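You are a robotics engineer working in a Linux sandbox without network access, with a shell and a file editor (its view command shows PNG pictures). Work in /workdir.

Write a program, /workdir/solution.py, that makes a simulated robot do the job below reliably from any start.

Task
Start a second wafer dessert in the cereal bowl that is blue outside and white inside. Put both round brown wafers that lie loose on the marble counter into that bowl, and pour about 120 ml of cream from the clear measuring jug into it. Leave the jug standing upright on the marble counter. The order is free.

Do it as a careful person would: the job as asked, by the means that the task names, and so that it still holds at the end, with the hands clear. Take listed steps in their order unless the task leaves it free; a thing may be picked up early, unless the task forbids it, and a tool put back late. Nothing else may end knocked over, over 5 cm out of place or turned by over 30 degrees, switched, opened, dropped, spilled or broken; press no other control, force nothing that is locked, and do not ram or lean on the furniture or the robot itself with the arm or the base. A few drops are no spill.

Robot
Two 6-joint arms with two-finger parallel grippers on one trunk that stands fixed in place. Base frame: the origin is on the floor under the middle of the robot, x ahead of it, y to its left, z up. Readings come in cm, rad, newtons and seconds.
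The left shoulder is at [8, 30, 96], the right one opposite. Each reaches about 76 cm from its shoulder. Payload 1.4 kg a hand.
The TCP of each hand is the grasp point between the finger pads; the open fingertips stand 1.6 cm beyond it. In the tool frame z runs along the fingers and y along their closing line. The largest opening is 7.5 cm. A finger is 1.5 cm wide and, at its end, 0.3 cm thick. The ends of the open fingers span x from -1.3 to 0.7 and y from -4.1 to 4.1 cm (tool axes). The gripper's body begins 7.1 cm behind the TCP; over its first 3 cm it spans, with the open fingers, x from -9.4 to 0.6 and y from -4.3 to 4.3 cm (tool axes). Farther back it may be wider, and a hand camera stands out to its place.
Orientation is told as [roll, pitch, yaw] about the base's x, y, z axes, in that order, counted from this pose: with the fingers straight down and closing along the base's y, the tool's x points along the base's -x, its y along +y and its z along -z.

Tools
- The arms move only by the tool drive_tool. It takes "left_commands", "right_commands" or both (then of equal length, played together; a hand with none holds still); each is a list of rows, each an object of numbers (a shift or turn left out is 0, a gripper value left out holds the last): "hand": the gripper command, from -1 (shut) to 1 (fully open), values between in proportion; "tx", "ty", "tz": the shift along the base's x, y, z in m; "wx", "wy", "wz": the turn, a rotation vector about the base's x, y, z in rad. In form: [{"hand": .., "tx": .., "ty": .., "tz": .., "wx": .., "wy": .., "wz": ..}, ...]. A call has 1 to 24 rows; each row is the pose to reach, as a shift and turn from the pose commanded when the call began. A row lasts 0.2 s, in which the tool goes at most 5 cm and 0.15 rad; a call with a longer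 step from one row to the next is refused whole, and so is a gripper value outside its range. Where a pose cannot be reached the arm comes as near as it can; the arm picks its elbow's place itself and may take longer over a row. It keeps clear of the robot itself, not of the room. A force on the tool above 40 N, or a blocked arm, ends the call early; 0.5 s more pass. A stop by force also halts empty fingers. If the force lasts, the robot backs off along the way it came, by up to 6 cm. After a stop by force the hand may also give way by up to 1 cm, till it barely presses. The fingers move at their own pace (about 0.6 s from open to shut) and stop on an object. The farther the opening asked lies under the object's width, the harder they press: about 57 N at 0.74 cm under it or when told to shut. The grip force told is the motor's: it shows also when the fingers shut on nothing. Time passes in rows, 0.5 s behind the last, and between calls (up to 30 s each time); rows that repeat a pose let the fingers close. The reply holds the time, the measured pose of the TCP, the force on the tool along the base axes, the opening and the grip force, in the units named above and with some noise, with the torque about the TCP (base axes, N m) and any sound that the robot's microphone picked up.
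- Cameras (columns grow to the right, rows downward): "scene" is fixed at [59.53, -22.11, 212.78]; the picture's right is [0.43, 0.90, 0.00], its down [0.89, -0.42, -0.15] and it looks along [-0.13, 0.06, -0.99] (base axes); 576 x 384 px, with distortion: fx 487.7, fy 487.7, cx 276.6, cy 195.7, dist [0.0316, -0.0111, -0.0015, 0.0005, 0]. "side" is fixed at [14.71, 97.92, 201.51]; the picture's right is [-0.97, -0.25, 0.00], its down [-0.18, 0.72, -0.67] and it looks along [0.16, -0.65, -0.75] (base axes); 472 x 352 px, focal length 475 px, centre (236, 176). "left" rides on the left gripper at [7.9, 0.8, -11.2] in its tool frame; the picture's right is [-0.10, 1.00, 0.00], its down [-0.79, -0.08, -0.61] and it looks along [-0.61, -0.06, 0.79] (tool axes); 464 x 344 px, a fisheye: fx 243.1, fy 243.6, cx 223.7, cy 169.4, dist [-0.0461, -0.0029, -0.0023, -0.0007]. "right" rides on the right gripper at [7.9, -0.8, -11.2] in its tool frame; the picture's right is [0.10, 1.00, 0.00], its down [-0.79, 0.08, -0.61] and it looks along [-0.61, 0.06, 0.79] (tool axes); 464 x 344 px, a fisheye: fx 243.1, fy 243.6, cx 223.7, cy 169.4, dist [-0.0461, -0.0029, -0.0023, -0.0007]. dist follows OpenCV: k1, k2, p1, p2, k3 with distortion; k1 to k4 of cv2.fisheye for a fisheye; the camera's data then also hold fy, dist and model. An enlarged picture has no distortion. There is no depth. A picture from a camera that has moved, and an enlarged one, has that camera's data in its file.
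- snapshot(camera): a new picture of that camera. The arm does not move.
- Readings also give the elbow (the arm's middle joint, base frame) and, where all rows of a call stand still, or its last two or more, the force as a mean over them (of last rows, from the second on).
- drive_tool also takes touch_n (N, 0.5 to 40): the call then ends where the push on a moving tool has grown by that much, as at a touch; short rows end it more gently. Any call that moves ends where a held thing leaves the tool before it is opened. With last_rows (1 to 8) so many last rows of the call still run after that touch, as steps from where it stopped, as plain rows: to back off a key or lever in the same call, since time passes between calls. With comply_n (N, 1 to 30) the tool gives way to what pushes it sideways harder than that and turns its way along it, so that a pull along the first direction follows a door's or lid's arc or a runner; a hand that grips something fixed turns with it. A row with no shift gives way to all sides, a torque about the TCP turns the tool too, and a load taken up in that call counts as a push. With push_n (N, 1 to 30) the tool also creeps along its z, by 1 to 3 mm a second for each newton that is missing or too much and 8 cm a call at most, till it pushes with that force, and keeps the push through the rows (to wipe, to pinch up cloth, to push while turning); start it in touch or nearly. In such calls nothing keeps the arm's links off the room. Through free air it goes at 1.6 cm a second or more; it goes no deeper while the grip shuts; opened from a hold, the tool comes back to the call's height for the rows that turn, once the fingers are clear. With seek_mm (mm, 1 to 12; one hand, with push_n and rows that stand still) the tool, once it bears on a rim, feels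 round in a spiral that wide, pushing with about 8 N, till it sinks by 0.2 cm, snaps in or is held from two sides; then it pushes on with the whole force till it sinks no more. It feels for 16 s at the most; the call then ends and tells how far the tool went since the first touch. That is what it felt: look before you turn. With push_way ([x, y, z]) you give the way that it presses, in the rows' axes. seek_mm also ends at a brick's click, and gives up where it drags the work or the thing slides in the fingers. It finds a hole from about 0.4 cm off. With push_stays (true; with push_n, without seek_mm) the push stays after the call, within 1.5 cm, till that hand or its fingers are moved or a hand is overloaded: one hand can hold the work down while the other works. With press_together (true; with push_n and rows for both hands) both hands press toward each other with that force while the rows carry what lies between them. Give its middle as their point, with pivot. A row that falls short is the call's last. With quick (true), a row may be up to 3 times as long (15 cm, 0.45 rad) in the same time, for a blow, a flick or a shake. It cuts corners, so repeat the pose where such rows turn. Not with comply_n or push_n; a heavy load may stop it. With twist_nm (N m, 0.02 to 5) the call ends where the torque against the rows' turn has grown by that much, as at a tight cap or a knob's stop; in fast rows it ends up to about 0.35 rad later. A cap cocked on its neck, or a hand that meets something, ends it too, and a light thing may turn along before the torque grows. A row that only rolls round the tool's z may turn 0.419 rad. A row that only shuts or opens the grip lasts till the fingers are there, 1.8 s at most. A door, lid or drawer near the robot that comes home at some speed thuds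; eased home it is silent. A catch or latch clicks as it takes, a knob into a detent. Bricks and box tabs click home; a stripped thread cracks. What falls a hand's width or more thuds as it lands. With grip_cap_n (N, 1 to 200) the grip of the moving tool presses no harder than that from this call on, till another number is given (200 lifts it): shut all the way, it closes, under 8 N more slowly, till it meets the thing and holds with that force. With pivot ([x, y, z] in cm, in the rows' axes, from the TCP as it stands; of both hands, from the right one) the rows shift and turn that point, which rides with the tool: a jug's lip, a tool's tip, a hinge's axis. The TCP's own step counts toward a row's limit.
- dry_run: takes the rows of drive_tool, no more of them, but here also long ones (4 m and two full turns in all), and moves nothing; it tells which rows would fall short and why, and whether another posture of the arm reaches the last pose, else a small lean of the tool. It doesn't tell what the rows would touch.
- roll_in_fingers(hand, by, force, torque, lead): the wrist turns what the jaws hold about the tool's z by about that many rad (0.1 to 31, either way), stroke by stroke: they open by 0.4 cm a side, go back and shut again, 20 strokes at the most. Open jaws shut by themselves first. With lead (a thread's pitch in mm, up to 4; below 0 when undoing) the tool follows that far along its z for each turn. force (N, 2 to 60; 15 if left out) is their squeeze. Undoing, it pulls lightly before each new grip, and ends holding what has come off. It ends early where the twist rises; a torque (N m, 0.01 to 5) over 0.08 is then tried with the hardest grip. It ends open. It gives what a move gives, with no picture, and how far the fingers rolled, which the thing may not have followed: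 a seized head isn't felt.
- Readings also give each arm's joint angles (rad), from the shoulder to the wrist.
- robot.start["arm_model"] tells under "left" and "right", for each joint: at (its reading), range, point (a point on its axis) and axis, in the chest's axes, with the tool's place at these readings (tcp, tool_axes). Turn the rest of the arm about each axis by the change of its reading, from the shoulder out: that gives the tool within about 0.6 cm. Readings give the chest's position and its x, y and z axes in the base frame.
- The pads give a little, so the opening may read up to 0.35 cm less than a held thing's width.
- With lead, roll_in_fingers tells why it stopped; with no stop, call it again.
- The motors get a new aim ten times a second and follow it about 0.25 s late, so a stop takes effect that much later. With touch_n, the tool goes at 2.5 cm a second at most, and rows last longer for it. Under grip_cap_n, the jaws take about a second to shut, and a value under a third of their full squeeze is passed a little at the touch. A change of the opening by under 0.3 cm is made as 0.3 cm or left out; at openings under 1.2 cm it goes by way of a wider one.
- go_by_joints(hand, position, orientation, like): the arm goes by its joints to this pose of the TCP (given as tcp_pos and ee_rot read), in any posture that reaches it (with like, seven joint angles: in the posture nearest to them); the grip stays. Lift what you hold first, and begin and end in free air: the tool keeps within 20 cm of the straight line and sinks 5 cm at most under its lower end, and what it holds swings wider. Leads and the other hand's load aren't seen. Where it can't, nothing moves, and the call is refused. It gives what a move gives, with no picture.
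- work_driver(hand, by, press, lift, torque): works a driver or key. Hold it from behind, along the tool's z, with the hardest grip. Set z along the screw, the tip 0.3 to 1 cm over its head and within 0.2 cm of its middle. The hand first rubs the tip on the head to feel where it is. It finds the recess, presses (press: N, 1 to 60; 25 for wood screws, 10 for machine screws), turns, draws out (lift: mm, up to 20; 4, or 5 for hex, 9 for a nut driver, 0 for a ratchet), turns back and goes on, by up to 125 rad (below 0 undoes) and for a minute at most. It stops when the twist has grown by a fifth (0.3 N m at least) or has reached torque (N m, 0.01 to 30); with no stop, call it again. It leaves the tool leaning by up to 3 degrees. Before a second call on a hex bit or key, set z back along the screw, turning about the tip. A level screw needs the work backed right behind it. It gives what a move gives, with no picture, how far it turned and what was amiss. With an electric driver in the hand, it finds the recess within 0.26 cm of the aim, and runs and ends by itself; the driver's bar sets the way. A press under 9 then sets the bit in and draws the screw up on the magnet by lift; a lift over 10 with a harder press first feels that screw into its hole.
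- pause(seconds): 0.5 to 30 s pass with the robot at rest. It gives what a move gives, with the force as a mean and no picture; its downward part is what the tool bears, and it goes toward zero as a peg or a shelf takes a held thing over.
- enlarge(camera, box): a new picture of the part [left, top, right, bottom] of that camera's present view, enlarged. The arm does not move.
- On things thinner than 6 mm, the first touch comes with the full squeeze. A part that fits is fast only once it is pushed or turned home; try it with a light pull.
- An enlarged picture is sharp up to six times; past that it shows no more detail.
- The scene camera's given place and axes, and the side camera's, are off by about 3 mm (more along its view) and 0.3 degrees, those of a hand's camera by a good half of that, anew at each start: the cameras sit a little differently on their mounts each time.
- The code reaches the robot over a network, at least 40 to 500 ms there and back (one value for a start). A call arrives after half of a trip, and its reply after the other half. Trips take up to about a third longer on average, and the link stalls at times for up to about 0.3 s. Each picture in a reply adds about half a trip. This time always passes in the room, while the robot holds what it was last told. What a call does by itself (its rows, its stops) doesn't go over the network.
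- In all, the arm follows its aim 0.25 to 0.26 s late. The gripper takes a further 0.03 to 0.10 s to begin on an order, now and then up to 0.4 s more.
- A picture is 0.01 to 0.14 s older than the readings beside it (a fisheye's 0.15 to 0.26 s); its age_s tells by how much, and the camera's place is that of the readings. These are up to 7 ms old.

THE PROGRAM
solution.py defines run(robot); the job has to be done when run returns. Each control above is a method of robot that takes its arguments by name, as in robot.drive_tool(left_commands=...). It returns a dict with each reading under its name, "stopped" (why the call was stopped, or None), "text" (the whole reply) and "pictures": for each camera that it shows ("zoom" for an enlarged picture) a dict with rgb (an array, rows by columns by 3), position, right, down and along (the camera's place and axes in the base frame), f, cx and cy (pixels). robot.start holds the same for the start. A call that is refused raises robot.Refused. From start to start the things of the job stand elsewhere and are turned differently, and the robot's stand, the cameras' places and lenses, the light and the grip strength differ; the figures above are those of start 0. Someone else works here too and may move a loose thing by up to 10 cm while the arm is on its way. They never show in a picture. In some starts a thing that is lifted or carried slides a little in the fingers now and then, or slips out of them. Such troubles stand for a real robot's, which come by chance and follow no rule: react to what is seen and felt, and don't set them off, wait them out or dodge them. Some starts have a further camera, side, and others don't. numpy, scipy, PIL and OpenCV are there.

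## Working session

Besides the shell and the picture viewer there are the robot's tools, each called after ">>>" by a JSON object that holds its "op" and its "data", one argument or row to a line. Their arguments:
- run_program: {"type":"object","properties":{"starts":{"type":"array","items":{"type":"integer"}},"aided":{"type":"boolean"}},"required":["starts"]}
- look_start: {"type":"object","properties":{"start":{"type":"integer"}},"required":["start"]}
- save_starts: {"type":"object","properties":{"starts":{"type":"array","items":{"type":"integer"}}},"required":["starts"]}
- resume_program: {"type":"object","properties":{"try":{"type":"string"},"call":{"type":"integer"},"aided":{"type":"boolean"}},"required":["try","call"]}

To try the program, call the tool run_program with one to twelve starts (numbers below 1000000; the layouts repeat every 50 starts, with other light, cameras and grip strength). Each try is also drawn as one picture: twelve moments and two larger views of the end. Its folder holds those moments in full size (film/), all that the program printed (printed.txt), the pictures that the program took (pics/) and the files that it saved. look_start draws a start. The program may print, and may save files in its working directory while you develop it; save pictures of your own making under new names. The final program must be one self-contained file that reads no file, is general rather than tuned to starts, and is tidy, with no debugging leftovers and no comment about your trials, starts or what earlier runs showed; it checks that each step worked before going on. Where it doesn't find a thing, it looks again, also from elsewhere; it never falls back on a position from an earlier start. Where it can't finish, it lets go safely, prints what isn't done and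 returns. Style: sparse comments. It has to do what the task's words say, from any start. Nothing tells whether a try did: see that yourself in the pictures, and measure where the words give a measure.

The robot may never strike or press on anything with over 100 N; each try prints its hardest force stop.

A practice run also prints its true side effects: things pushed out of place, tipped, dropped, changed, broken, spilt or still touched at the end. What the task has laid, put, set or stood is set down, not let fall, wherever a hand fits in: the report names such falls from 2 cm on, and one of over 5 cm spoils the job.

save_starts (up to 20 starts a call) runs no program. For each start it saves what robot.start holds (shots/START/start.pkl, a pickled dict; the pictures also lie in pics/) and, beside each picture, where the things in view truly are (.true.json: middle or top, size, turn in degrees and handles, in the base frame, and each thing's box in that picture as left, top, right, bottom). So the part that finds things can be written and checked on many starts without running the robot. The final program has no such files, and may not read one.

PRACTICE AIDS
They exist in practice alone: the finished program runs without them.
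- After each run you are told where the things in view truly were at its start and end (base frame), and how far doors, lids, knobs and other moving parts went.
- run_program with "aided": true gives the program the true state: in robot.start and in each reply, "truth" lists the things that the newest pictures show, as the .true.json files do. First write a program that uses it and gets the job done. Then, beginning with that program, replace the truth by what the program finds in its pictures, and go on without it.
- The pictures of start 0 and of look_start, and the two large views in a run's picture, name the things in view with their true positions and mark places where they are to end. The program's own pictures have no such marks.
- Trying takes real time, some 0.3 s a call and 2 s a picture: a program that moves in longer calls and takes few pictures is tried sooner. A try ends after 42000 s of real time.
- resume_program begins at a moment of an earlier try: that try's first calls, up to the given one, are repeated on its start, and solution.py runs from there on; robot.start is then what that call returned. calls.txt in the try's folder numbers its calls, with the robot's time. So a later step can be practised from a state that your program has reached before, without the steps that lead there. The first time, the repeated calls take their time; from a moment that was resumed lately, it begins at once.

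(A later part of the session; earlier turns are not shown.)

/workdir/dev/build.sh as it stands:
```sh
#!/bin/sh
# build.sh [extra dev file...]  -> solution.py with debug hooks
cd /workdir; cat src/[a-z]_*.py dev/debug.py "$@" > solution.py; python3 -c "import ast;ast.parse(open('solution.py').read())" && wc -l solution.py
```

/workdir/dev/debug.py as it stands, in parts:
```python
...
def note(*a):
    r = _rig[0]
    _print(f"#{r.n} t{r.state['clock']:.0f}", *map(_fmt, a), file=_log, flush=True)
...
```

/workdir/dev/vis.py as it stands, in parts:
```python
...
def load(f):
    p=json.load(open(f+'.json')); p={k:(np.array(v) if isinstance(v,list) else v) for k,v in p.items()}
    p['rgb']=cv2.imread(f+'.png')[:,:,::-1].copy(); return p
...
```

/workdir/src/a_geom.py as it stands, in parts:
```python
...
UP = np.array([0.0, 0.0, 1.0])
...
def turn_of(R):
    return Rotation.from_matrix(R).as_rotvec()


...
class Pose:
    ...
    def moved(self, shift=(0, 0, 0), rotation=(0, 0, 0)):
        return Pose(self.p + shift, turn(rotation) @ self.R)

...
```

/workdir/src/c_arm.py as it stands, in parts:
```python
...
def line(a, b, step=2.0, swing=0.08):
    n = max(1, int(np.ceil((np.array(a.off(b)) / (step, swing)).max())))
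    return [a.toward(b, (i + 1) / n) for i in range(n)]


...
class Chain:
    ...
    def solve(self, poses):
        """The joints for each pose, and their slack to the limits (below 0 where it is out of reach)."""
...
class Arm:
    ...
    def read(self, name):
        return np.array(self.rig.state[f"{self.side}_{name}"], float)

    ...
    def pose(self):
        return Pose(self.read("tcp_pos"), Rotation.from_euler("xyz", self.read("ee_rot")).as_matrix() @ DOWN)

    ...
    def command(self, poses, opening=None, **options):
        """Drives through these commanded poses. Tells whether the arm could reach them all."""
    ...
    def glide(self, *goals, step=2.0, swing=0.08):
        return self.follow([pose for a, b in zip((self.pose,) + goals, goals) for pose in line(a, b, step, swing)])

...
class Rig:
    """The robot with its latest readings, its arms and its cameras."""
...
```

```bash
cd /workdir; grep -v 'TRUE wafer' runs/017_start7/log.txt | cut -c1-210 | sed -n 30,175p
```

```text
#54 t82 low [ 0.04 -0.09  0.06] 2.81 [ 2.   -1.15  1.85] 58.21
#59 t91 locate scene fit_bowl [66.68  8.5  90.  ] 0.00 1.00
#59 t91 calm 0.86 0.29
#60 t91 locate scene fit_jug [ 61.16 -20.42  90.  ] 27.07 0.90
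#60 t91 survey [] 1.70
#60 t91 state 2 0.00 
#60 t91 pour plans [[4.15 left 60.00 -162.93 8.00] [4.68 left 65.00 -162.93 4.00] [3.22 left 70.00 -162.93 0.00] [-inf right 20.00 -52.93 0.00] [-inf right 20.00 -42.93 0.00] [3.17 right 105.00 -42.93 0.00]]
#60 t91 strokes [[-inf left [ 4.1   4.1  14.02] 15.00 41.23] [3.97 right [ 4.1   4.1  14.02] 60.00 112.07] [-inf left [ 4.1   4.1  14.02] 15.00 12.45] [3.29 right [-2.9   5.02 14.02] 60.00 -46.01]]
#62 t99 sight jug_top [ 60.06 -21.19  89.06] [-1.09 -0.77 -0.94] [-3.1   3.99  0.  ] [0.89 0.78]
#66 t104 sight jug_top [ 60.31 -21.03  89.45] [0.25 0.15 0.39] [0.11 0.3  0.  ] [0.73 0.84]
#69 t110       TRUE jug [62.00 -18.90 97.30] yaw 25.00 tilt 0
#69 t110 rim 0.60 50.5
#70 t111       TRUE jug [61.10 -17.50 97.30] yaw 47.00 tilt 0
#70 t111 stroke [-0.4   0.36 -0.16] [0.21 1.03 0.23] 0.60 [[ 0.42 -0.43  0.65] [ 0.01 -0.03 -0.  ]]
#71 t113       TRUE jug [60.70 -16.80 97.40] yaw 68.00 tilt 1
#71 t113 stroke [-0.21  0.25 -0.07] [1.06 0.56 0.06] 0.60 [[ 0.62 -0.68  0.72] [-0.01 -0.04 -0.01]]
#72 t115       TRUE jug [60.00 -16.50 97.30] yaw 90.00 tilt 1
#72 t115 stroke [-0.23  0.15 -0.06] [0.47 0.23 0.17] 0.60 [[ 0.85 -0.83  0.78] [-0.02 -0.04 -0.01]]
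#73 t117       TRUE jug [59.90 -17.20 97.30] yaw 110.00 tilt 1
#73 t117 stroke [ 0.18 -0.45  0.21] [-0.57 -0.13 -0.52] 0.59 [[ 0.68 -0.39  0.57] [-0.01 -0.04  0.  ]]
#79 t126 locate scene fit_bowl [66.68  8.51 90.  ] 0.00 1.00
#79 t126 calm 0.86 0.29
#80 t126 locate scene fit_jug [ 60.69 -19.53  90.  ] 110.73 0.99
#80 t126 survey [] 1.70
#80 t126 state 2 0.00 
#80 t126 pour plans [[4.80 left 60.00 -169.27 8.00] [5.31 left 65.00 -169.27 4.00] [4.36 left 70.00 -169.27 0.00] [-inf right 20.00 -139.27 0.00] [-inf right 20.00 -139.27 0.00] [2.82 right 105.00 -129.27 0.00]
#80 t126 strokes [[-inf left [ 4.1   4.1  14.02] 15.00 124.07] [9.57 right [-2.9   5.02 14.02] 60.00 -169.27] [-inf left [ 4.1   4.1  14.02] 15.00 96.00] [1.08 right [ 4.1   4.1  14.02] 60.00 37.05]]
#82 t134 sight jug_top [ 59.06 -19.77  88.46] [-1.64 -0.24 -1.54] [-2.48  4.61  0.  ] [0.91 0.84]
#85 t137 sight jug_top [ 59.14 -19.77  88.58] [ 0.08 -0.    0.12] [0.21 0.21 0.  ] [0.94 0.94]
#91 t146       TRUE jug [59.60 -17.40 97.30] yaw 112.00 tilt 0
#91 t146 rim 0.49 22.4
#92 t148       TRUE jug [59.00 -16.50 97.30] yaw 132.00 tilt 0
#92 t148 stroke [-0.04  0.19 -0.24] [ 0.41  0.48 -0.37] 0.49 [[-0.19 -0.37  0.62] [-0.01 -0.    0.01]]
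#93 t149       TRUE jug [58.30 -16.50 97.30] yaw 152.00 tilt 1
#93 t149 stroke [-0.4  -0.13 -0.24] [ 0.25  0.94 -0.05] 0.49 [[ 0.21 -0.25  0.86] [-0.02 -0.02  0.01]]
#94 t151       TRUE jug [58.40 -16.30 97.50] yaw 171.00 tilt 4
#94 t151 stroke [-0.23 -0.14  0.2 ] [-0.54  0.06 -0.22] 0.49 [[ 0.44 -0.1   0.66] [-0.01 -0.02  0.01]]
#95 t153       TRUE jug [58.90 -15.80 97.50] yaw -169.00 tilt 4
#95 t153 stroke [0.19 0.   0.52] [ 0.04 -0.54 -0.26] 0.49 [[ 0.25 -0.11  0.14] [-0.01 -0.01  0.02]]
#97 t156       TRUE jug [59.30 -16.10 97.20] yaw -171.00 tilt 0
#101 t162 locate scene fit_bowl [66.68  8.51 90.  ] 0.00 1.00
#101 t162 calm 0.86 0.28
#102 t162 locate scene fit_jug [ 60.98 -16.74  90.  ] -171.70 1.00
#102 t162 survey [] 1.70
#102 t162 state 2 0.00 
#102 t162 pour plans [[5.87 left 60.00 -161.70 4.00] [7.59 left 65.00 -171.70 0.00] [6.42 left 70.00 -171.70 0.00] [-inf right 20.00 -131.70 0.00] [-inf right 20.00 -131.70 0.00] [3.31 right 105.00 -121.70 0.00
#105 t172 sight jug_from_aside [ 59.17 -16.82  91.47] [-1.82 -0.09  1.47] [-1.71  2.84  1.21] [1.   1.   0.93 0.33 0.56 0.75]
#105 t172 U0 289.75 0.22
#108 t175 sight jug_from_aside [ 58.99 -16.69  91.34] [-0.18  0.14 -0.13] [-0.23  0.07 -0.12] [1.   1.   1.   1.   0.38 0.6 ]
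#110 t178 approach 3.00 [-0.06  0.1  -0.17]
#111 t179 approach 1.50 [ 0.1  -0.02  0.13]
#112 t180 approach 0 [-0.06 -0.01  0.12]
#113 t180 sight jug_from_aside [ 58.89 -16.82  91.31] [-0.1  -0.13 -0.04] [-0.53 -0.23  0.44] [1.   1.   1.   0.97 0.69 0.75]
#114 t182 bar 0.96 54.0 offset [-1.73  0.26  1.76] sag [-2.03  3.04  0.  ]
#115 t182 grip [ 9.22 -0.55  7.61] [-1.03  1.16 -1.08] [0.85 0.75 0.82 0.97 0.88]
#117 t182 locate scene fit_bowl [66.68  8.51 90.  ] 0.00 1.00
#117 t182 calm 0.86 0.29
#118 t185       TRUE jug [58.60 -15.50 97.70] yaw -170.00 tilt 5
#118 t185 go [-0.6   0.49 -2.07] [2.19 4.43 0.66] 0.96 [[ 0.39 -0.62  1.08] [-0.02 -0.04 -0.  ]]
#119 t187 go [-0.32  0.27 -2.01] [2.09 3.84 0.69] 0.96 [[ 0.71 -0.89  3.09] [-0.06 -0.11 -0.02]]
#120 t188       TRUE jug [58.70 -15.90 98.00] yaw -171.00 tilt 5
#120 t188 go [-0.3   0.17 -1.69] [2.08 2.68 0.14] 0.96 [[ 1.02 -1.06  4.78] [-0.1  -0.16 -0.02]]
#121 t189       TRUE jug [59.20 -16.30 99.20] yaw -171.00 tilt 3
#121 t189 go [ 0.16 -0.15 -0.87] [0.61 0.74 0.29] 0.96 [[ 0.86 -0.91  5.65] [-0.11 -0.17 -0.03]]
#122 t190       TRUE jug [59.30 -16.40 99.50] yaw -171.00 tilt 2
#122 t190 go [ 0.19 -0.15 -0.71] [0.34 0.53 0.18] 0.96 [[ 0.67 -0.76  6.36] [-0.11 -0.18 -0.03]]
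#123 t191 TEXT 1 stopped stops so far: 1 | stopped in row 1 (left hand): the arm was blocked; the commanded pose is now the measured one
#123 t191       TRUE jug [58.30 -15.70 97.70] yaw -169.00 tilt 5
#124 t191 grip [ 9.2  -0.53  7.62] [-1.34  0.33 -1.44] [0.78 0.75 0.75 0.97 0.84]
#125 t194       TRUE jug [58.40 -16.30 98.70] yaw -171.00 tilt 4
#125 t194 go [-0.43  0.08 -1.88] [1.6  2.75 0.51] 0.96 [[ 0.43 -0.08  1.88] [-0.03 -0.05 -0.01]]
#126 t194 grip [ 9.24 -0.41  7.64] [ 0.57  0.58 -0.16] [0.8  0.75 0.75 0.9  0.78]
#127 t195       TRUE jug [58.30 -16.20 97.40] yaw -171.00 tilt 2
#127 t195 go [ 0.3  -0.16 -1.27] [ 0.77  1.   -0.57] 0.96 [[0.14 0.09 3.14] [-0.04 -0.07  0.  ]]
#128 t198       TRUE jug [58.60 -16.40 97.30] yaw -170.00 tilt 0
#128 t198 down [ 0.46 -0.48  0.04] [-0.4  -1.26  0.22]
#128 t198 down [ 0.46 -0.48  0.04] [-0.4  -1.26  0.22]
#128 t198 down [ 0.46 -0.48  0.04] [-0.4  -1.26  0.22]
#130 t202 PRINT A step failed: the left hand was stopped (stopped in row 1 (left hand): the arm was blocked; the commanded pose is now the measured one).
#134 t208 locate scene fit_bowl [66.68  8.51 90.  ] 0.00 1.00
#134 t208 calm 0.86 0.28
#135 t208 locate scene fit_jug [ 60.32 -16.97  90.  ] -170.57 1.00
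#135 t208 survey [] 1.70
#135 t208 state 2 0.00 [0.00 0.00 0.00]
#135 t208 pour plans [[5.89 left 60.00 -160.57 4.00] [7.96 left 65.00 -170.57 0.00] [6.42 left 70.00 -170.57 0.00] [-inf right 20.00 -130.57 0.00] [-inf right 20.00 -130.57 0.00] [3.31 right 105.00 -120.57 0.00
#139 t220 sight jug_from_aside [ 58.59 -16.88  91.47] [-1.73  0.08  1.47] [-1.94  2.78  1.04] [0.88 1.   0.93 0.17 0.5  0.8 ]
#139 t220 U0 288.28 0.22
#142 t223 sight jug_from_aside [ 58.41 -16.94  91.41] [-0.18 -0.06 -0.05] [-0.11 -0.11  0.45] [1.   1.   1.   1.   0.5  0.65]
#144 t226 approach 3.00 [-0.01  0.04  0.  ]
#145 t227 approach 1.50 [-0.18  0.06  0.24]
#146 t228 approach 0 [0.02 0.06 0.1 ]
#147 t228 sight jug_from_aside [ 58.09 -17.04  91.36] [-0.31 -0.1  -0.05] [-0.61  0.27 -0.46] [1.   1.   1.   0.97 0.69 0.7 ]
#148 t230 bar 0.97 54.2 offset [-1.83  0.29  1.88] sag [-2.1   3.36  0.  ]
#149 t230 grip [ 9.28 -0.31  7.72] [-1.28  0.35 -0.74] [0.85 0.75 0.82 0.97 0.94]
#151 t230 locate scene fit_bowl [66.68  8.5  90.  ] 0.00 1.00
#151 t230 calm 0.86 0.29
#152 t233       TRUE jug [58.10 -16.00 97.60] yaw -170.00 tilt 4
#152 t233 go [-0.31  0.29 -2.09] [1.73 3.5  0.37] 0.96 [[-0.6   0.15 -0.84] [0.03 0.05 0.  ]]
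#153 t235 go [-0.38  0.34 -2.17] [2.17 3.16 0.35] 0.96 [[-0.22 -0.19  1.33] [-0.01 -0.01 -0.  ]]
#154 t236       TRUE jug [57.70 -16.00 98.00] yaw -170.00 tilt 6
#154 t236 go [-0.49  0.26 -1.71] [2.41 3.47 0.29] 0.96 [[ 0.27 -0.45  3.04] [-0.05 -0.07 -0.01]]
#155 t237       TRUE jug [58.20 -16.50 99.30] yaw -170.00 tilt 3
#155 t237 go [ 0.08 -0.02 -0.6 ] [0.55 1.07 0.12] 0.96 [[ 0.2  -0.43  3.64] [-0.06 -0.08 -0.01]]
#156 t238       TRUE jug [58.50 -16.80 99.80] yaw -170.00 tilt 2
#156 t238 go [ 0.21 -0.25 -0.4 ] [-0.02  0.23  0.24] 0.96 [[-0.01 -0.19  4.04] [-0.06 -0.09 -0.01]]
#157 t238 grip [ 9.27 -0.3   7.75] [0.16 1.21 0.06] [0.85 0.75 0.82 0.97 0.91]
#158 t241       TRUE jug [58.20 -15.00 100.20] yaw -162.00 tilt 4
#158 t241 go [ 0.19 -0.08 -0.6 ] [ 1.   -0.58 -0.86] 0.96 [[-0.2  -0.11  4.64] [-0.08 -0.08 -0.  ]]
#159 t243       TRUE jug [57.80 -12.60 101.00] yaw -148.00 tilt 6
#159 t243 go [-0.19 -0.19 -0.05] [ 1.45 -0.8  -0.56] 0.96 [[-0.01  0.08  4.69] [-0.11 -0.06  0.01]]
#160 t245       TRUE jug [58.20 -10.10 101.90] yaw -134.00 tilt 6
#160 t245 go [ 0.03 -0.02  0.71] [-0.01 -1.17 -0.65] 0.96 [[-0.04  0.1   3.97] [-0.11 -0.04  0.02]]
#161 t248       TRUE jug [58.50 -7.80 103.20] yaw -120.00 tilt 6
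#161 t248 go [-0.04 -0.19  1.81] [-0.99 -1.55 -0.4 ] 0.96 [[-0.    0.29  2.16] [-0.09 -0.02  0.02]]
#162 t248       TRUE jug [58.60 -7.00 101.80] yaw -117.00 tilt 7
#162 t248 go [ 0.03 -0.09  0.27] [ 0.18 -0.26 -0.06] 0.96 [[-0.03  0.38  1.88] [-0.09 -0.01  0.03]]
#163 t248 grip [ 9.26 -0.34  7.66] [-0.17  0.11 -0.13] [0.82 0.75 0.82 1.   0.97]
#165 t248 locate scene fit_bowl [66.68  8.5  90.  ] 0.00 1.00
#165 t248 calm 0.86 0.29
#166 t253       TRUE jug [58.80 -6.30 100.40] yaw -115.00 tilt 6
#166 t253 go [ 0.12 -0.53 -1.91] [1.36 1.3  0.98] 0.97 [[-0.15  0.91  3.79] [-0.12 -0.03  0.01]]
#167 t256 TEXT 9 stopped stops so far: 2 | stopped in row 9 (left hand): the arm was blocked; the commanded pose is now the measured one
#167 t256       TRUE jug [58.40 -3.60 99.80] yaw -113.00 tilt 20
#168 t258       TRUE jug [59.10 -6.00 100.80] yaw -118.00 tilt 4
#168 t258 go [-0.01  0.16 -1.09] [-0.01  1.75 -2.14] 0.97 [[ 0.01 -0.16  1.09] [ 0.   -0.03  0.04]]
#169 t260       TRUE jug [58.70 -6.90 101.30] yaw -118.00 tilt 7
#169 t260 go [ 0.01  0.03 -0.12] [ 0.68  0.01 -0.91] 0.97 [[-0.   -0.19  1.21] [-0.01 -0.03  0.05]]
#170 t260 grip [ 9.22 -0.3   7.73] [-0.12 -0.14  0.08] [0.82 0.75 0.75 0.97 0.97]
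#171 t262       TRUE jug [58.00 -9.20 99.10] yaw -128.00 tilt 6
#171 t262 go [-0.08 -0.47 -1.79] [0.53 1.67 0.46] 0.97 [[0.08 0.28 3.  ] [-0.02 -0.06  0.04]]
#172 t264       TRUE jug [57.90 -11.30 100.60] yaw -141.00 tilt 4
#172 t264 go [ 0.09 -0.02 -0.04] [-0.36  1.38  0.26] 0.97 [[-0.01  0.31  3.05] [-0.01 -0.08  0.04]]
#173 t267       TRUE jug [57.40 -13.10 101.30] yaw -154.00 tilt 3
#173 t267 go [-0.38  0.55  0.67] [-0.29  1.57  0.38] 0.97 [[ 0.37 -0.24  2.38] [-0.01 -0.11  0.03]]
#174 t269       TRUE jug [58.10 -16.10 101.30] yaw -167.00 tilt 2
#174 t269 go [0.   0.04 0.62] [-0.18  1.13  0.52] 0.97 [[ 0.37 -0.29  1.76] [-0.   -0.13  0.03]]
#175 t270       TRUE jug [58.30 -16.80 100.90] yaw -171.00 tilt 2
#175 t270 go [0.14 0.05 0.04] [-0.26  0.4  -0.1 ] 0.97 [[ 0.23 -0.33  1.73] [ 0.   -0.14  0.03]]
#176 t270 grip [ 9.28 -0.41  7.65] [-0.06  0.17 -0.22] [0.85 0.75 0.82 0.97 0.94]
#177 t272       TRUE jug [58.10 -16.60 97.50] yaw -171.00 tilt 3
#177 t272 go [-0.11  0.16 -1.05] [ 0.96  1.23 -0.15] 0.97 [[ 0.33 -0.49  2.78] [-0.02 -0.16  0.03]]
#178 t276       TRUE jug [58.40 -16.30 97.70] yaw -170.00 tilt 5
#178 t276 down [0.03 0.31 1.04] [-1.91  3.91 -0.69]
#179 t277       TRUE jug [58.40 -16.60 97.40] yaw -170.00 tilt 1
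#179 t277 down [-0.11 -0.25  0.22] [-0.88  0.53 -1.36]
#179 t277 down [-0.11 -0.25  0.22] [-0.88  0.53 -1.36]
```

View /workdir/runs/017_start7/film.png

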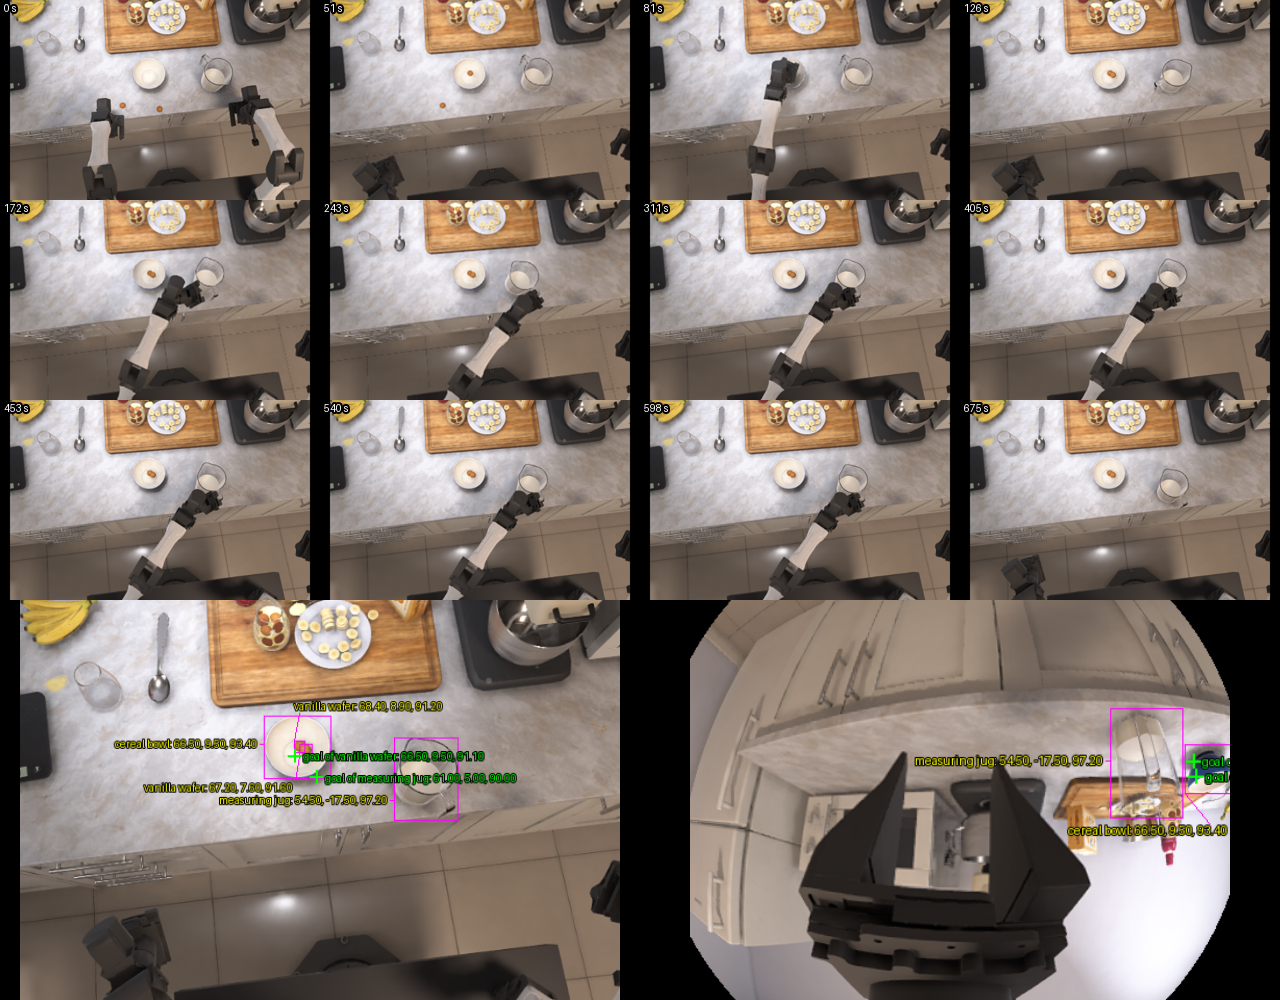

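```bash
cd /workdir; grep TEXT runs/017_start*/log.txt | cut -c1-260; for r in 1 4 16; do echo == $r; grep ' go ' runs/017_start$r/log.txt | cut -c1-150 | head -14; done; grep -B2 -A2 'TEXT.*blocked' runs/017_start7/log.txt | grep ' go \|TEXT' | cut -c1-150; sed -n 115,126p runs/017_start7/calls.txt | cut -c1-250
```

```text
runs/017_start1/log.txt:#30 t44 TEXT 2 stopped stopped in row 2 (right hand): the held thing left the tool; the commanded pose is now the measured one
runs/017_start16/log.txt:#61 t92 TEXT 1 stopped stopped in row 1 (left hand): the held thing left the tool; the commanded pose is now the measured one
runs/017_start4/log.txt:#19 t28 TEXT 3 stopped stopped in row 3 (left hand): the held thing left the tool; the commanded pose is now the measured one
runs/017_start7/log.txt:#123 t191 TEXT 1 stopped stops so far: 1 | stopped in row 1 (left hand): the arm was blocked; the commanded pose is now the measured one
runs/017_start7/log.txt:#167 t256 TEXT 9 stopped stops so far: 2 | stopped in row 9 (left hand): the arm was blocked; the commanded pose is now the measured one
runs/017_start7/log.txt:#227 t345 TEXT 3 stopped stops so far: 3 | stopped in row 3 (left hand): the arm was blocked; the commanded pose is now the measured one
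runs/017_start7/log.txt:#234 t358 TEXT 8 stopped stops so far: 4 | stopped in row 8 (left hand): the arm was blocked; the commanded pose is now the measured one
runs/017_start7/log.txt:#269 t412 TEXT 2 stopped stops so far: 5 | stopped in row 2 (left hand): the arm was blocked; the commanded pose is now the measured one
runs/017_start7/log.txt:#315 t481 TEXT 8 stopped stops so far: 6 | stopped in row 8 (left hand): the arm was blocked; the commanded pose is now the measured one
runs/017_start7/log.txt:#321 t492 TEXT 8 stopped stops so far: 7 | stopped in row 8 (left hand): the arm was blocked; the commanded pose is now the measured one
runs/017_start7/log.txt:#362 t553 TEXT 9 stopped stops so far: 8 | stopped in row 9 (left hand): the arm was blocked; the commanded pose is now the measured one
runs/017_start7/log.txt:#396 t604 TEXT 2 stopped stops so far: 9 | stopped in row 2 (left hand): the arm was blocked; the commanded pose is now the measured one
runs/017_start7/log.txt:#429 t654 TEXT 7 stopped stops so far: 10 | stopped in row 7 (left hand): the arm was blocked; the commanded pose is now the measured one
== 1
#110 t158 go [-0.24 -0.37 -2.45] [-3.08  0.58  0.78] 0.96 [[0.07 0.35 1.3 ] [ 0.02 -0.   -0.  ]]
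#111 t160 go [ 0.28 -0.5  -0.85] [-2.73 -0.23 -0.02] 0.96 [[-0.21  0.86  2.15] [ 0.07  0.   -0.  ]]
#112 t161 go [ 0.28 -0.13 -0.3 ] [-0.85  0.47 -0.82] 0.96 [[-0.49  0.99  2.45] [ 0.09 -0.01  0.01]]
#114 t163 go [-0.05  0.2  -0.57] [1.59 1.13 0.37] 0.96 [[-0.44  0.79  3.01] [ 0.06 -0.03  0.01]]
#115 t166 go [-0.54  0.08 -0.2 ] [ 0.56  2.14 -0.2 ] 0.96 [[0.1  0.72 3.21] [ 0.05 -0.07  0.01]]
#116 t168 go [-0.55 -0.16 -0.65] [ 0.24  2.02 -0.47] 0.96 [[0.65 0.88 3.85] [ 0.04 -0.1   0.02]]
#117 t170 go [-0.51  0.2  -0.8 ] [0.25 1.94 0.34] 0.96 [[1.15 0.68 4.65] [ 0.04 -0.13  0.01]]
#118 t173 go [-0.44  0.07 -0.5 ] [-0.37  1.8   0.4 ] 0.96 [[1.59 0.61 5.14] [ 0.05 -0.17  0.  ]]
#119 t174 go [-0.27 -0.04 -0.39] [0.08 1.39 0.12] 0.96 [[1.87 0.65 5.53] [ 0.05 -0.19 -0.  ]]
#123 t178 go [ 0.22  0.07 -0.18] [0.07 0.01 0.12] 0.96 [[1.65 0.57 5.72] [ 0.05 -0.19 -0.  ]]
#124 t180 go [0.06 0.14 1.06] [-0.34 -0.98  0.65] 0.96 [[1.59 0.43 4.66] [ 0.05 -0.17 -0.01]]
#125 t183 go [0.28 0.31 0.22] [ 0.22 -0.48  0.57] 0.96 [[1.31 0.13 4.44] [ 0.05 -0.16 -0.02]]
#126 t185 go [ 0.33 -0.    0.13] [0.07 0.07 0.12] 0.96 [[0.99 0.13 4.31] [ 0.05 -0.16 -0.03]]
#128 t187 go [0.25 0.03 0.32] [-0.07 -0.27  0.18] 0.96 [[0.73 0.11 3.99] [ 0.05 -0.16 -0.03]]
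== 4
#115 t178 go [-0.38  0.31 -2.07] [1.81 3.61 0.54] 0.97 [[ 0.31 -0.28  1.44] [-0.02 -0.03 -0.  ]]
#116 t179 go [-0.6   0.49 -1.79] [3.15 4.11 0.73] 0.97 [[ 0.91 -0.77  3.23] [-0.08 -0.11 -0.02]]
#117 t180 go [-0.38  0.42 -1.75] [2.39 3.56 0.8 ] 0.97 [[ 1.29 -1.18  4.98] [-0.12 -0.17 -0.03]]
#118 t181 go [ 0.28 -0.08 -0.33] [0.65 0.7  0.57] 0.97 [[ 1.   -1.1   5.31] [-0.13 -0.18 -0.04]]
#119 t182 go [ 0.16 -0.08 -1.41] [ 0.77  0.6  -0.05] 0.97 [[ 0.84 -1.02  6.72] [-0.14 -0.19 -0.04]]
#120 t183 go [ 0.21 -0.07 -0.53] [ 0.13  0.27 -0.1 ] 0.97 [[ 0.64 -0.95  7.25] [-0.15 -0.2  -0.04]]
#122 t186 go [-0.31 -0.06 -0.11] [-0.71  0.64 -0.72] 0.97 [[ 0.94 -0.89  7.36] [-0.14 -0.21 -0.02]]
#123 t188 go [-0.17 -0.07 -0.43] [-0.29 -0.25 -0.9 ] 0.97 [[ 1.11 -0.82  7.8 ] [-0.13 -0.2  -0.01]]
#124 t191 go [ 0.1  -0.26 -0.01] [-0.57 -0.53 -0.66] 0.97 [[ 1.01 -0.56  7.81] [-0.12 -0.19  0.01]]
#125 t193 go [-0.15 -0.01  1.38] [-1.27 -1.45 -0.43] 0.97 [[ 1.15 -0.55  6.43] [-0.1  -0.16  0.01]]
#126 t195 go [ 0.12 -0.31  0.94] [-1.62 -1.66 -0.23] 0.97 [[ 1.03 -0.24  5.5 ] [-0.07 -0.14  0.02]]
#127 t197 go [ 0.07 -0.25  0.66] [-1.19 -0.99 -0.24] 0.97 [[0.96 0.01 4.84] [-0.05 -0.12  0.02]]
#131 t201 go [ 0.21 -0.33 -2.19] [1.43 1.46 0.37] 0.97 [[0.76 0.34 7.03] [-0.08 -0.14  0.02]]
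#132 t204 go [ 0.19  0.09 -0.27] [0.87 0.58 0.41] 0.97 [[0.57 0.25 7.3 ] [-0.09 -0.15  0.01]]
== 16
#150 t231 go [-0.1  -0.4  -2.39] [-2.38  1.8  -0.83] 0.96 [[0.41 0.51 1.92] [ 0.02 -0.03  0.02]]
#151 t232 go [ 0.3  -0.28 -0.98] [-0.94  0.73 -0.53] 0.96 [[0.11 0.79 2.9 ] [ 0.04 -0.05  0.03]]
#152 t233 go [ 0.17 -0.05 -0.78] [ 0.06  0.84 -0.32] 0.96 [[-0.06  0.84  3.69] [ 0.04 -0.06  0.04]]
#153 t234 go [ 0.17  0.08 -0.21] [0.38 0.08 0.  ] 0.96 [[-0.22  0.75  3.9 ] [ 0.03 -0.06  0.04]]
#155 t237 go [-0.27 -0.07 -0.03] [0.3  0.6  0.85] 0.96 [[0.05 0.82 3.93] [ 0.03 -0.07  0.02]]
#156 t240 go [-0.62 -0.03 -1.14] [-0.75  2.68  0.27] 0.96 [[0.67 0.85 5.06] [ 0.04 -0.12  0.02]]
#157 t242 go [-0.13  0.04 -0.87] [-0.82  1.63  0.62] 0.96 [[0.8  0.81 5.93] [ 0.05 -0.15  0.01]]
#161 t246 go [ 0.02  0.16 -0.6 ] [ 0.19  0.83 -0.14] 0.96 [[0.79 0.65 6.53] [ 0.05 -0.16  0.01]]
#162 t249 go [0.06 0.19 1.46] [ 0.13 -1.17  0.43] 0.96 [[0.73 0.46 5.07] [ 0.05 -0.14  0.  ]]
#163 t251 go [0.2  0.05 0.54] [ 0.08 -0.39  0.59] 0.96 [[0.53 0.41 4.53] [ 0.05 -0.13 -0.01]]
#164 t254 go [ 0.14  0.11 -0.09] [0.16 0.23 0.11] 0.96 [[0.39 0.29 4.62] [ 0.05 -0.14 -0.01]]
#166 t256 go [ 0.32  0.17 -0.4 ] [-0.11  0.01  0.19] 0.96 [[0.07 0.13 5.02] [ 0.05 -0.14 -0.01]]
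#169 t259 go [ 0.28  0.04 -0.43] [-0.4   0.02 -0.37] 0.96 [[-0.21  0.09  5.45] [ 0.05 -0.14 -0.01]]
#232 t305 go [ 0.02  0.31 -1.51] [-0.94  1.4  -0.05] 0.96 [[-0.2  -0.17  3.95] [ 0.04 -0.09 -0.  ]]
#122 t190 go [ 0.19 -0.15 -0.71] [0.34 0.53 0.18] 0.96 [[ 0.67 -0.76  6.36] [-0.11 -0.18 -0.03]]
#123 t191 TEXT 1 stopped stops so far: 1 | stopped in row 1 (left hand): the arm was blocked; the commanded pose is now the measured one
#166 t253 go [ 0.12 -0.53 -1.91] [1.36 1.3  0.98] 0.97 [[-0.15  0.91  3.79] [-0.12 -0.03  0.01]]
#167 t256 TEXT 9 stopped stops so far: 2 | stopped in row 9 (left hand): the arm was blocked; the commanded pose is now the measured one
#227 t345 TEXT 3 stopped stops so far: 3 | stopped in row 3 (left hand): the arm was blocked; the commanded pose is now the measured one
#233 t355 go [-0.11 -0.41 -1.86] [1.17 1.81 0.6 ] 0.96 [[ 0.51 -0.03  4.18] [-0.05 -0.1   0.05]]
#234 t358 TEXT 8 stopped stops so far: 4 | stopped in row 8 (left hand): the arm was blocked; the commanded pose is now the measured one
#268 t410 go [-0.36  0.3  -1.36] [2.13 3.31 0.3 ] 0.96 [[ 0.06 -0.8   2.86] [-0.04 -0.1  -0.02]]
#269 t412 TEXT 2 stopped stops so far: 5 | stopped in row 2 (left hand): the arm was blocked; the commanded pose is now the measured one
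#314 t478 go [ 0.16  0.16 -0.32] [0.63 1.22 0.76] 0.96 [[-0.32  0.58  5.08] [-0.11 -0.1  -0.02]]
#315 t481 TEXT 8 stopped stops so far: 6 | stopped in row 8 (left hand): the arm was blocked; the commanded pose is now the measured one
#320 t490 go [-0.09 -0.04 -1.87] [0.99 1.74 0.54] 0.96 [[ 0.23 -0.2   3.55] [-0.04 -0.08  0.06]]
#321 t492 TEXT 8 stopped stops so far: 7 | stopped in row 8 (left hand): the arm was blocked; the commanded pose is now the measured one
#361 t550 go [ 0.13 -0.27 -0.82] [ 1.25 -0.6  -1.22] 0.96 [[-0.44 -0.17  4.27] [-0.06 -0.09 -0.  ]]
#362 t553 TEXT 9 stopped stops so far: 8 | stopped in row 9 (left hand): the arm was blocked; the commanded pose is now the measured one
#395 t603 go [-0.27  0.2  -1.36] [ 1.8  2.4 -0.1] 0.96 [[-0.19 -0.47  1.5 ] [-0.   -0.07 -0.02]]
#396 t604 TEXT 2 stopped stops so far: 9 | stopped in row 2 (left hand): the arm was blocked; the commanded pose is now the measured one
#427 t651 go [ 0.12 -0.17 -0.44] [0.27 0.36 0.07] 0.96 [[ 0.32 -0.44  5.17] [-0.09 -0.1  -0.  ]]
#429 t654 TEXT 7 stopped stops so far: 10 | stopped in row 7 (left hand): the arm was blocked; the commanded pose is now the measured one
115 182.3 s enlarge
116 182.7 s snapshot
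117 183.8 s enlarge
118 185.3 s drive_tool
119 186.6 s drive_tool
120 187.8 s drive_tool
121 188.9 s drive_tool
122 190.0 s drive_tool
123 191.4 s drive_tool
124 191.6 s enlarge
125 193.5 s drive_tool
126 193.7 s enlarge
```

```bash
cd /workdir; cat > dev/x2.py <<'E'
def bare(robot, layout):
    import pickle
    st = pickle.load(open(f"/workdir/shots/{layout}/start.pkl", "rb"))
    now = dict(robot.start)
    class R:
        start = st; Refused = robot.Refused
        def __getattr__(s, n): return getattr(robot, n)
    rig = Rig(R()); rig.state.update(now)
    for a in rig.arms.values(): a.aimed = a.pose
    return rig
def run(robot):
    rig = bare(robot, 7); arm = rig.arms["left"]
    arm.aimed = arm.pose.moved([-0.21, -0.13, -1.0], [0.018, 0.037, 0.01])
    def show(tag):
        q = arm.chain.solve([arm.aimed])[0][0]; q0 = arm.chain.solve([arm.pose])[0][0]
        note(tag, arm.pose.p, arm.lead, "dq", np.round(q - q0, 3).tolist().__repr__(), "q", arm.joints, "F", arm.read("ft_force"), arm.read("ft_torque"))
    show("start")
    p0 = arm.pose
    for k in range(16):
        try:
            arm.command([arm.aimed.moved(0.6 * UP, 0.5 * turn_of(p0.R @ arm.pose.R.T))]); show("up")
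        except Trouble as t:
            show("BLOCK"); note(rig.state["text"]); break
E
sh dev/build.sh dev/x2.py
```

```text
1451 solution.py
```

>>> {"op": "resume_program", "data": {
  "try": "017_start7",
  "call": 117,
  "aided": true
}}

```text
start 7: the program ran to its end; ended at 199 s after 16 calls; force stops 0; side effects: jug is still touched; picture: runs/018_start7/film.png
truly, at the start (base frame, cm): vanilla wafer middle [54.5, 23.3, 90.4], turned -16.0 degrees; cereal bowl middle [66.4, 9.4, 93.4], turned 79.0 degrees; vanilla wafer middle [50.7, 6.5, 90.4], turned -9.0 degrees; measuring jug middle [62.2, -18.9, 97.2], turned 28.0 degrees; counter front top [61.0, 5.0, 90.0], turned -90.0 degrees; right dish cupboard door middle [52.4, -21.9, 51.1], turned to 0.0 degrees (shut 0.0, open 108.0); left dish cupboard door middle [52.4, 17.9, 51.1], turned to 0.0 degrees (shut 0.0, open 108.0)
truly, at the end (base frame, cm): vanilla wafer middle [67.2, 7.5, 91.6], turned -15.0 degrees; cereal bowl middle [66.4, 9.4, 93.4], turned 79.0 degrees; vanilla wafer middle [68.3, 8.8, 91.2], turned 27.0 degrees; measuring jug middle [58.1, -15.4, 97.7], turned -170.0 degrees; counter front top [61.0, 5.0, 90.0], turned -90.0 degrees; banana slice middle [88.5, -4.8, 93.7], turned 74.0 degrees; banana slice middle [89.7, -1.9, 93.4], turned -38.0 degrees; banana slice middle [91.6, -7.6, 93.9], turned -150.0 degrees; banana slice middle [91.6, -4.6, 93.1], turned 46.0 degrees; banana slice middle [91.7, 0.2, 93.1], turned -120.0 degrees
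truly, parts that move: right dish cupboard door turns from 0 (shut) to 108 (open) degrees: 0 at the start, 0 to 0 on the way, 0 at the end; left dish cupboard door turns from 0 (shut) to 108 (open) degrees: 0 at the start, 0 to 0 on the way, 0 at the end; stand mixer beater turns from 0 (shut) to 180 (open) degrees: 0 at the start, 0 to 0 on the way, 0 at the end; stand mixer head turns from 0 (shut) to 50 (open) degrees: -0 at the start, -0 to -0 on the way, -0 at the end
```

```bash
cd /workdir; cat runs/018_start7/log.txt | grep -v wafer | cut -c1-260
```

```text
#0 t184 start [ 50.25 -17.67  99.6 ] [[-0.21 -0.13 -1.  ] [0.02 0.04 0.01]] dq [0.005, 0.017, -0.011, 0.022, 0.01, 0.019] q [ 0.67  0.85  1.02  0.12  0.86 -0.25] F [-5.4  4.1 -0.4] [ 0.04 -0.23  0.06]
#1 t185       TRUE bowl [66.40 9.40 93.40] yaw 79.00 tilt 0
#1 t185       TRUE jug [59.30 -16.10 97.40] yaw -170.00 tilt 2
#1 t185 up [ 50.17 -17.53  99.76] [[-0.13 -0.27 -0.56] [0.01 0.03 0.01]] dq [0.006, 0.015, -0.017, 0.017, 0.012, 0.018] q [ 0.67  0.85  1.    0.15  0.86 -0.25] F [-9.8  7.3 -2.7] [-0.12 -0.2  -0.03]
#2 t186 up [ 50.17 -17.6   99.86] [[-0.13 -0.2  -0.06] [0.   0.02 0.01]] dq [0.005, 0.006, -0.015, 0.015, 0.009, 0.017] q [ 0.67  0.85  0.99  0.16  0.86 -0.25] F [0.  2.  0.3] [-0.02 -0.1  -0.08]
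#3 t187 up [ 50.14 -17.58  99.91] [[-0.1  -0.22  0.49] [-0.    0.01  0.01]] dq [0.005, 0.002, -0.024, 0.02, 0.008, 0.015] q [ 0.67  0.85  0.99  0.16  0.86 -0.25] F [-3.9  3.1 -3.6] [-0.09 -0.2  -0.01]
#4 t188 up [ 50.1  -17.48 100.04] [[-0.06 -0.32  0.96] [-0.01 -0.    0.  ]] dq [0.005, -0.003, -0.023, 0.009, 0.007, 0.012] q [ 0.67  0.85  0.98  0.18  0.86 -0.24] F [-5.1  3.4 -3.1] [-0.11 -0.14 -0.08]
#5 t188 up [ 50.03 -17.45 100.18] [[ 0.01 -0.35  1.42] [-0.02 -0.02  0.  ]] dq [0.004, -0.01, -0.015, -0.009, 0.003, 0.008] q [ 0.67  0.85  0.97  0.19  0.86 -0.24] F [-1.1  0.9 -3.4] [-0.11 -0.12 -0.01]
#6 t189 up [ 50.03 -17.44 100.26] [[ 0.01 -0.36  1.94] [-0.03 -0.03 -0.  ]] dq [0.004, -0.019, -0.009, -0.021, 0.001, 0.005] q [ 0.67  0.85  0.97  0.2   0.86 -0.24] F [-2.2  2.8 -2.9] [-0.09 -0.02  0.  ]
#7 t190 up [ 50.03 -17.45 100.31] [[ 0.01 -0.35  2.49] [-0.04 -0.05 -0.  ]] dq [0.004, -0.029, -0.003, -0.033, -0.0, 0.002] q [ 0.67  0.85  0.97  0.2   0.86 -0.24] F [ 2.8 -1.1 -3.4] [-0.09  0.06 -0.04]
#8 t191 up [ 50.03 -17.44 100.32] [[ 0.01 -0.36  3.08] [-0.05 -0.06 -0.01]] dq [0.004, -0.036, -0.006, -0.036, -0.002, -0.002] q [ 0.67  0.85  0.97  0.19  0.87 -0.24] F [ 4.6 -1.4 -2.4] [-0.07  0.03 -0.04]
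#9 t192 up [ 49.97 -17.42 100.36] [[ 0.07 -0.38  3.64] [-0.05 -0.07 -0.01]] dq [0.003, -0.037, -0.017, -0.032, -0.005, -0.004] q [ 0.67  0.84  0.99  0.18  0.87 -0.24] F [12.6 -9.6 -1.6] [ 0.02  0.24 -0.07]
#10 t193       TRUE jug [59.00 -15.90 97.60] yaw -170.00 tilt 3
#10 t193 up [ 49.95 -17.39 100.41] [[ 0.09 -0.41  4.19] [-0.06 -0.08 -0.01]] dq [0.003, -0.041, -0.024, -0.033, -0.008, -0.006] q [ 0.67  0.84  0.98  0.18  0.87 -0.24] F [13.4 -9.5 -2.3] [-0.06  0.17 -0.03]
#11 t194 up [ 49.92 -17.36 100.47] [[ 0.12 -0.44  4.73] [-0.07 -0.1  -0.02]] dq [0.003, -0.045, -0.029, -0.037, -0.01, -0.014] q [ 0.67  0.84  0.98  0.18  0.87 -0.24] F [ 0.4  0.3 -5.7] [-0.12  0.09 -0.03]
#12 t195 up [ 49.74 -17.21 100.59] [[ 0.3  -0.59  5.21] [-0.09 -0.12 -0.02]] dq [0.003, -0.049, -0.022, -0.068, -0.01, -0.015] q [ 0.67  0.84  0.97  0.22  0.86 -0.24] F [-1.5  2.  -6.7] [-0.14  0.1   0.08]
#13 t195       TRUE jug [58.70 -15.80 97.70] yaw -170.00 tilt 4
#13 t195 up [ 49.71 -17.22 100.7 ] [[ 0.33 -0.58  5.7 ] [-0.1  -0.14 -0.02]] dq [0.003, -0.059, -0.011, -0.086, -0.009, -0.019] q [ 0.67  0.84  0.97  0.22  0.86 -0.24] F [ 1.  -0.2 -4.9] [-0.11  0.18  0.02]
#14 t196 up [ 49.58 -17.19 100.93] [[ 0.46 -0.61  6.07] [-0.1  -0.16 -0.02]] dq [0.003, -0.062, -0.01, -0.1, -0.006, -0.026] q [ 0.67  0.83  0.98  0.21  0.86 -0.24] F [11.8 -7.9 -2.9] [0.   0.36 0.  ]
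#15 t197       TRUE jug [58.40 -15.70 98.30] yaw -170.00 tilt 4
#15 t197 up [ 49.42 -17.06 101.3 ] [[ 0.62 -0.74  6.3 ] [-0.11 -0.17 -0.02]] dq [0.004, -0.053, -0.029, -0.098, -0.006, -0.035] q [ 0.67  0.81  1.    0.2   0.86 -0.24] F [ 5.5 -4.1 -3.9] [-0.04  0.38  0.02]
#16 t199 TEXT 1 stopped stops so far: 1 | stopped in row 1 (left hand): the arm was blocked; the commanded pose is now the measured one
#16 t199       TRUE jug [58.10 -15.40 97.70] yaw -170.00 tilt 5
#16 t199 BLOCK [ 49.2  -16.82 100.51] [[0. 0. 0.] [0. 0. 0.]] dq [0.0, 0.0, 0.0, 0.0, 0.0, 0.0] q [ 0.67  0.82  1.01  0.22  0.86 -0.23] F [-0.6  0.4 -0.3] [0.07 0.02 0.1 ]
#16 t199 clock: 198.6
left_tcp_pos: [49.2, -16.82, 100.51]
left_ee_rot: [-0.241, -1.206, -1.18]
left_ft_force: [-0.6, 0.4, -0.3]
left_ft_torque: [0.07, 0.02, 0.1]
left_width: 0.96
left_finger_force: 54.3
left_joint angles: [0.667, 0.817, 0.0, 1.007, 0.222, 0.859, -0.234]
left_elbow: [22.71, 16.9, 114.1]
right_tcp_pos: [25.83, -42.22, 110.68]
right_ee_rot: [-0.002, -0.534, -0.293]
right_ft_force: [0.0, 0.4, 0.1]
right_ft_torque: [0.0, 0.03, 0.0]
right_width: 4.49
right_finger_force: 0.1
right_joint angles: [-0.616, -0.332, 0.0, 1.613, 1.349, 1.41, -0.281]
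right_elbow: [0.63, -26.22, 120.99]
left joints allow a turn about the tool's z of: [1.745, -2.269]
chest position: [0.0, -0.02, 96.0]
chest axes: [[1.0, 0.0, 0.0], [0.0, 1.0, 0.0], [0.0, 0.0, 1.0]]
stops so far: 1
stopped in row 1 (left hand): the arm was blocked; the commanded pose is now the measured one
```

```bash
cd /workdir; grep -h ' bar ' runs/017_start{1,4,16,7}/log.txt | cut -c1-120 | head -5; python3 - <<'E'
s=open('dev/x2.py').read()
i=s.index('    for k in range(16):')
s=s[:i]+'''    a0 = arm.aimed
    def attempt(tag, poses, **k):
        t0 = rig.state["clock"]
        try:
            arm.command(poses, **k); show(tag + f" ok {len(poses)} rows {rig.state['clock']-t0:.1f}s"); return True
        except Trouble as t:
            show(tag + f" BLOCK {rig.state['clock']-t0:.1f}s " + str(t)[25:60]); return False
    def down():
        for _ in range(3): arm.glide(p0, step=1.0)
        arm.glide(p0.moved(-0.5*UP)); show("down")
    rot = np.array([-0.12, -0.19, -0.03])
    top = a0.moved([0.9, -0.9, 11], rot)
    attempt("fast", line(a0, top, 3.0, 0.1)); attempt("more", line(arm.aimed, arm.aimed.moved(4 * UP), 2.0)); attempt("still", [arm.aimed] * 5)
    attempt("slow", line(arm.aimed, arm.aimed.moved(2 * UP), 0.3))
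    down()
    attempt("mid", line(arm.aimed, arm.aimed.moved([0.9, -0.9, 11], rot), 1.0, 0.1)); attempt("more", line(arm.aimed, arm.aimed.moved(4 * UP), 1.0))
    down()
    attempt("norot", line(arm.aimed, arm.aimed.moved([0, 0, 11]), 0.7, 0.1))
    down()
    for k in range(12):
        if not attempt("press", [arm.aimed.moved(-0.8 * UP)]): break
'''
open('dev/x3.py','w').write(s)
E
sh dev/build.sh dev/x3.py
```

```text
#106 t155 bar 0.96 56.1 offset [ 0.57  0.26 -0.15] sag [2.04 5.69 0.  ]
#111 t174 bar 0.97 51.3 offset [0.26 0.17 0.33] sag [0.71 1.03 0.  ]
#146 t227 bar 0.99 52.4 offset [-0.12  0.45  0.27] sag [ 0.63 -1.15  0.  ]
#114 t182 bar 0.96 54.0 offset [-1.73  0.26  1.76] sag [-2.03  3.04  0.  ]
#148 t230 bar 0.97 54.2 offset [-1.83  0.29  1.88] sag [-2.1   3.36  0.  ]
1467 solution.py
```

>>> {"op": "resume_program", "data": {
  "try": "017_start7",
  "call": 117,
  "aided": true
}}

```text
start 7: the program ran to its end; ended at 225 s after 31 calls; force stops 0; side effects: jug is still touched; picture: runs/019_start7/film.png
truly, at the start (base frame, cm): vanilla wafer middle [54.5, 23.3, 90.4], turned -16.0 degrees; cereal bowl middle [66.4, 9.4, 93.4], turned 79.0 degrees; vanilla wafer middle [50.7, 6.5, 90.4], turned -9.0 degrees; measuring jug middle [62.2, -18.9, 97.2], turned 28.0 degrees; counter front top [61.0, 5.0, 90.0], turned -90.0 degrees; right dish cupboard door middle [52.4, -21.9, 51.1], turned to 0.0 degrees (shut 0.0, open 108.0); left dish cupboard door middle [52.4, 17.9, 51.1], turned to 0.0 degrees (shut 0.0, open 108.0)
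truly, at the end (base frame, cm): vanilla wafer middle [67.2, 7.5, 91.6], turned -15.0 degrees; cereal bowl middle [66.4, 9.4, 93.4], turned 79.0 degrees; vanilla wafer middle [68.3, 8.8, 91.2], turned 27.0 degrees; measuring jug middle [60.1, -17.0, 97.9], turned -168.0 degrees; counter front top [61.0, 5.0, 90.0], turned -90.0 degrees; banana slice middle [88.5, -4.8, 93.7], turned 74.0 degrees; banana slice middle [91.6, -7.6, 93.9], turned -150.0 degrees; banana slice middle [89.7, -1.9, 93.4], turned -38.0 degrees; banana slice middle [91.6, -4.6, 93.1], turned 46.0 degrees; banana slice middle [91.7, 0.2, 93.1], turned -120.0 degrees; banana slice middle [94.7, -7.1, 93.2], turned 129.0 degrees; stand mixer beater middle [87.0, -46.0, 103.1], turned to 0.0 degrees (shut 0.0, open 180.0)
truly, parts that move: right dish cupboard door turns from 0 (shut) to 108 (open) degrees: 0 at the start, 0 to 0 on the way, 0 at the end; left dish cupboard door turns from 0 (shut) to 108 (open) degrees: 0 at the start, 0 to 0 on the way, 0 at the end; stand mixer beater turns from 0 (shut) to 180 (open) degrees: 0 at the start, 0 to 0 on the way, 0 at the end
```

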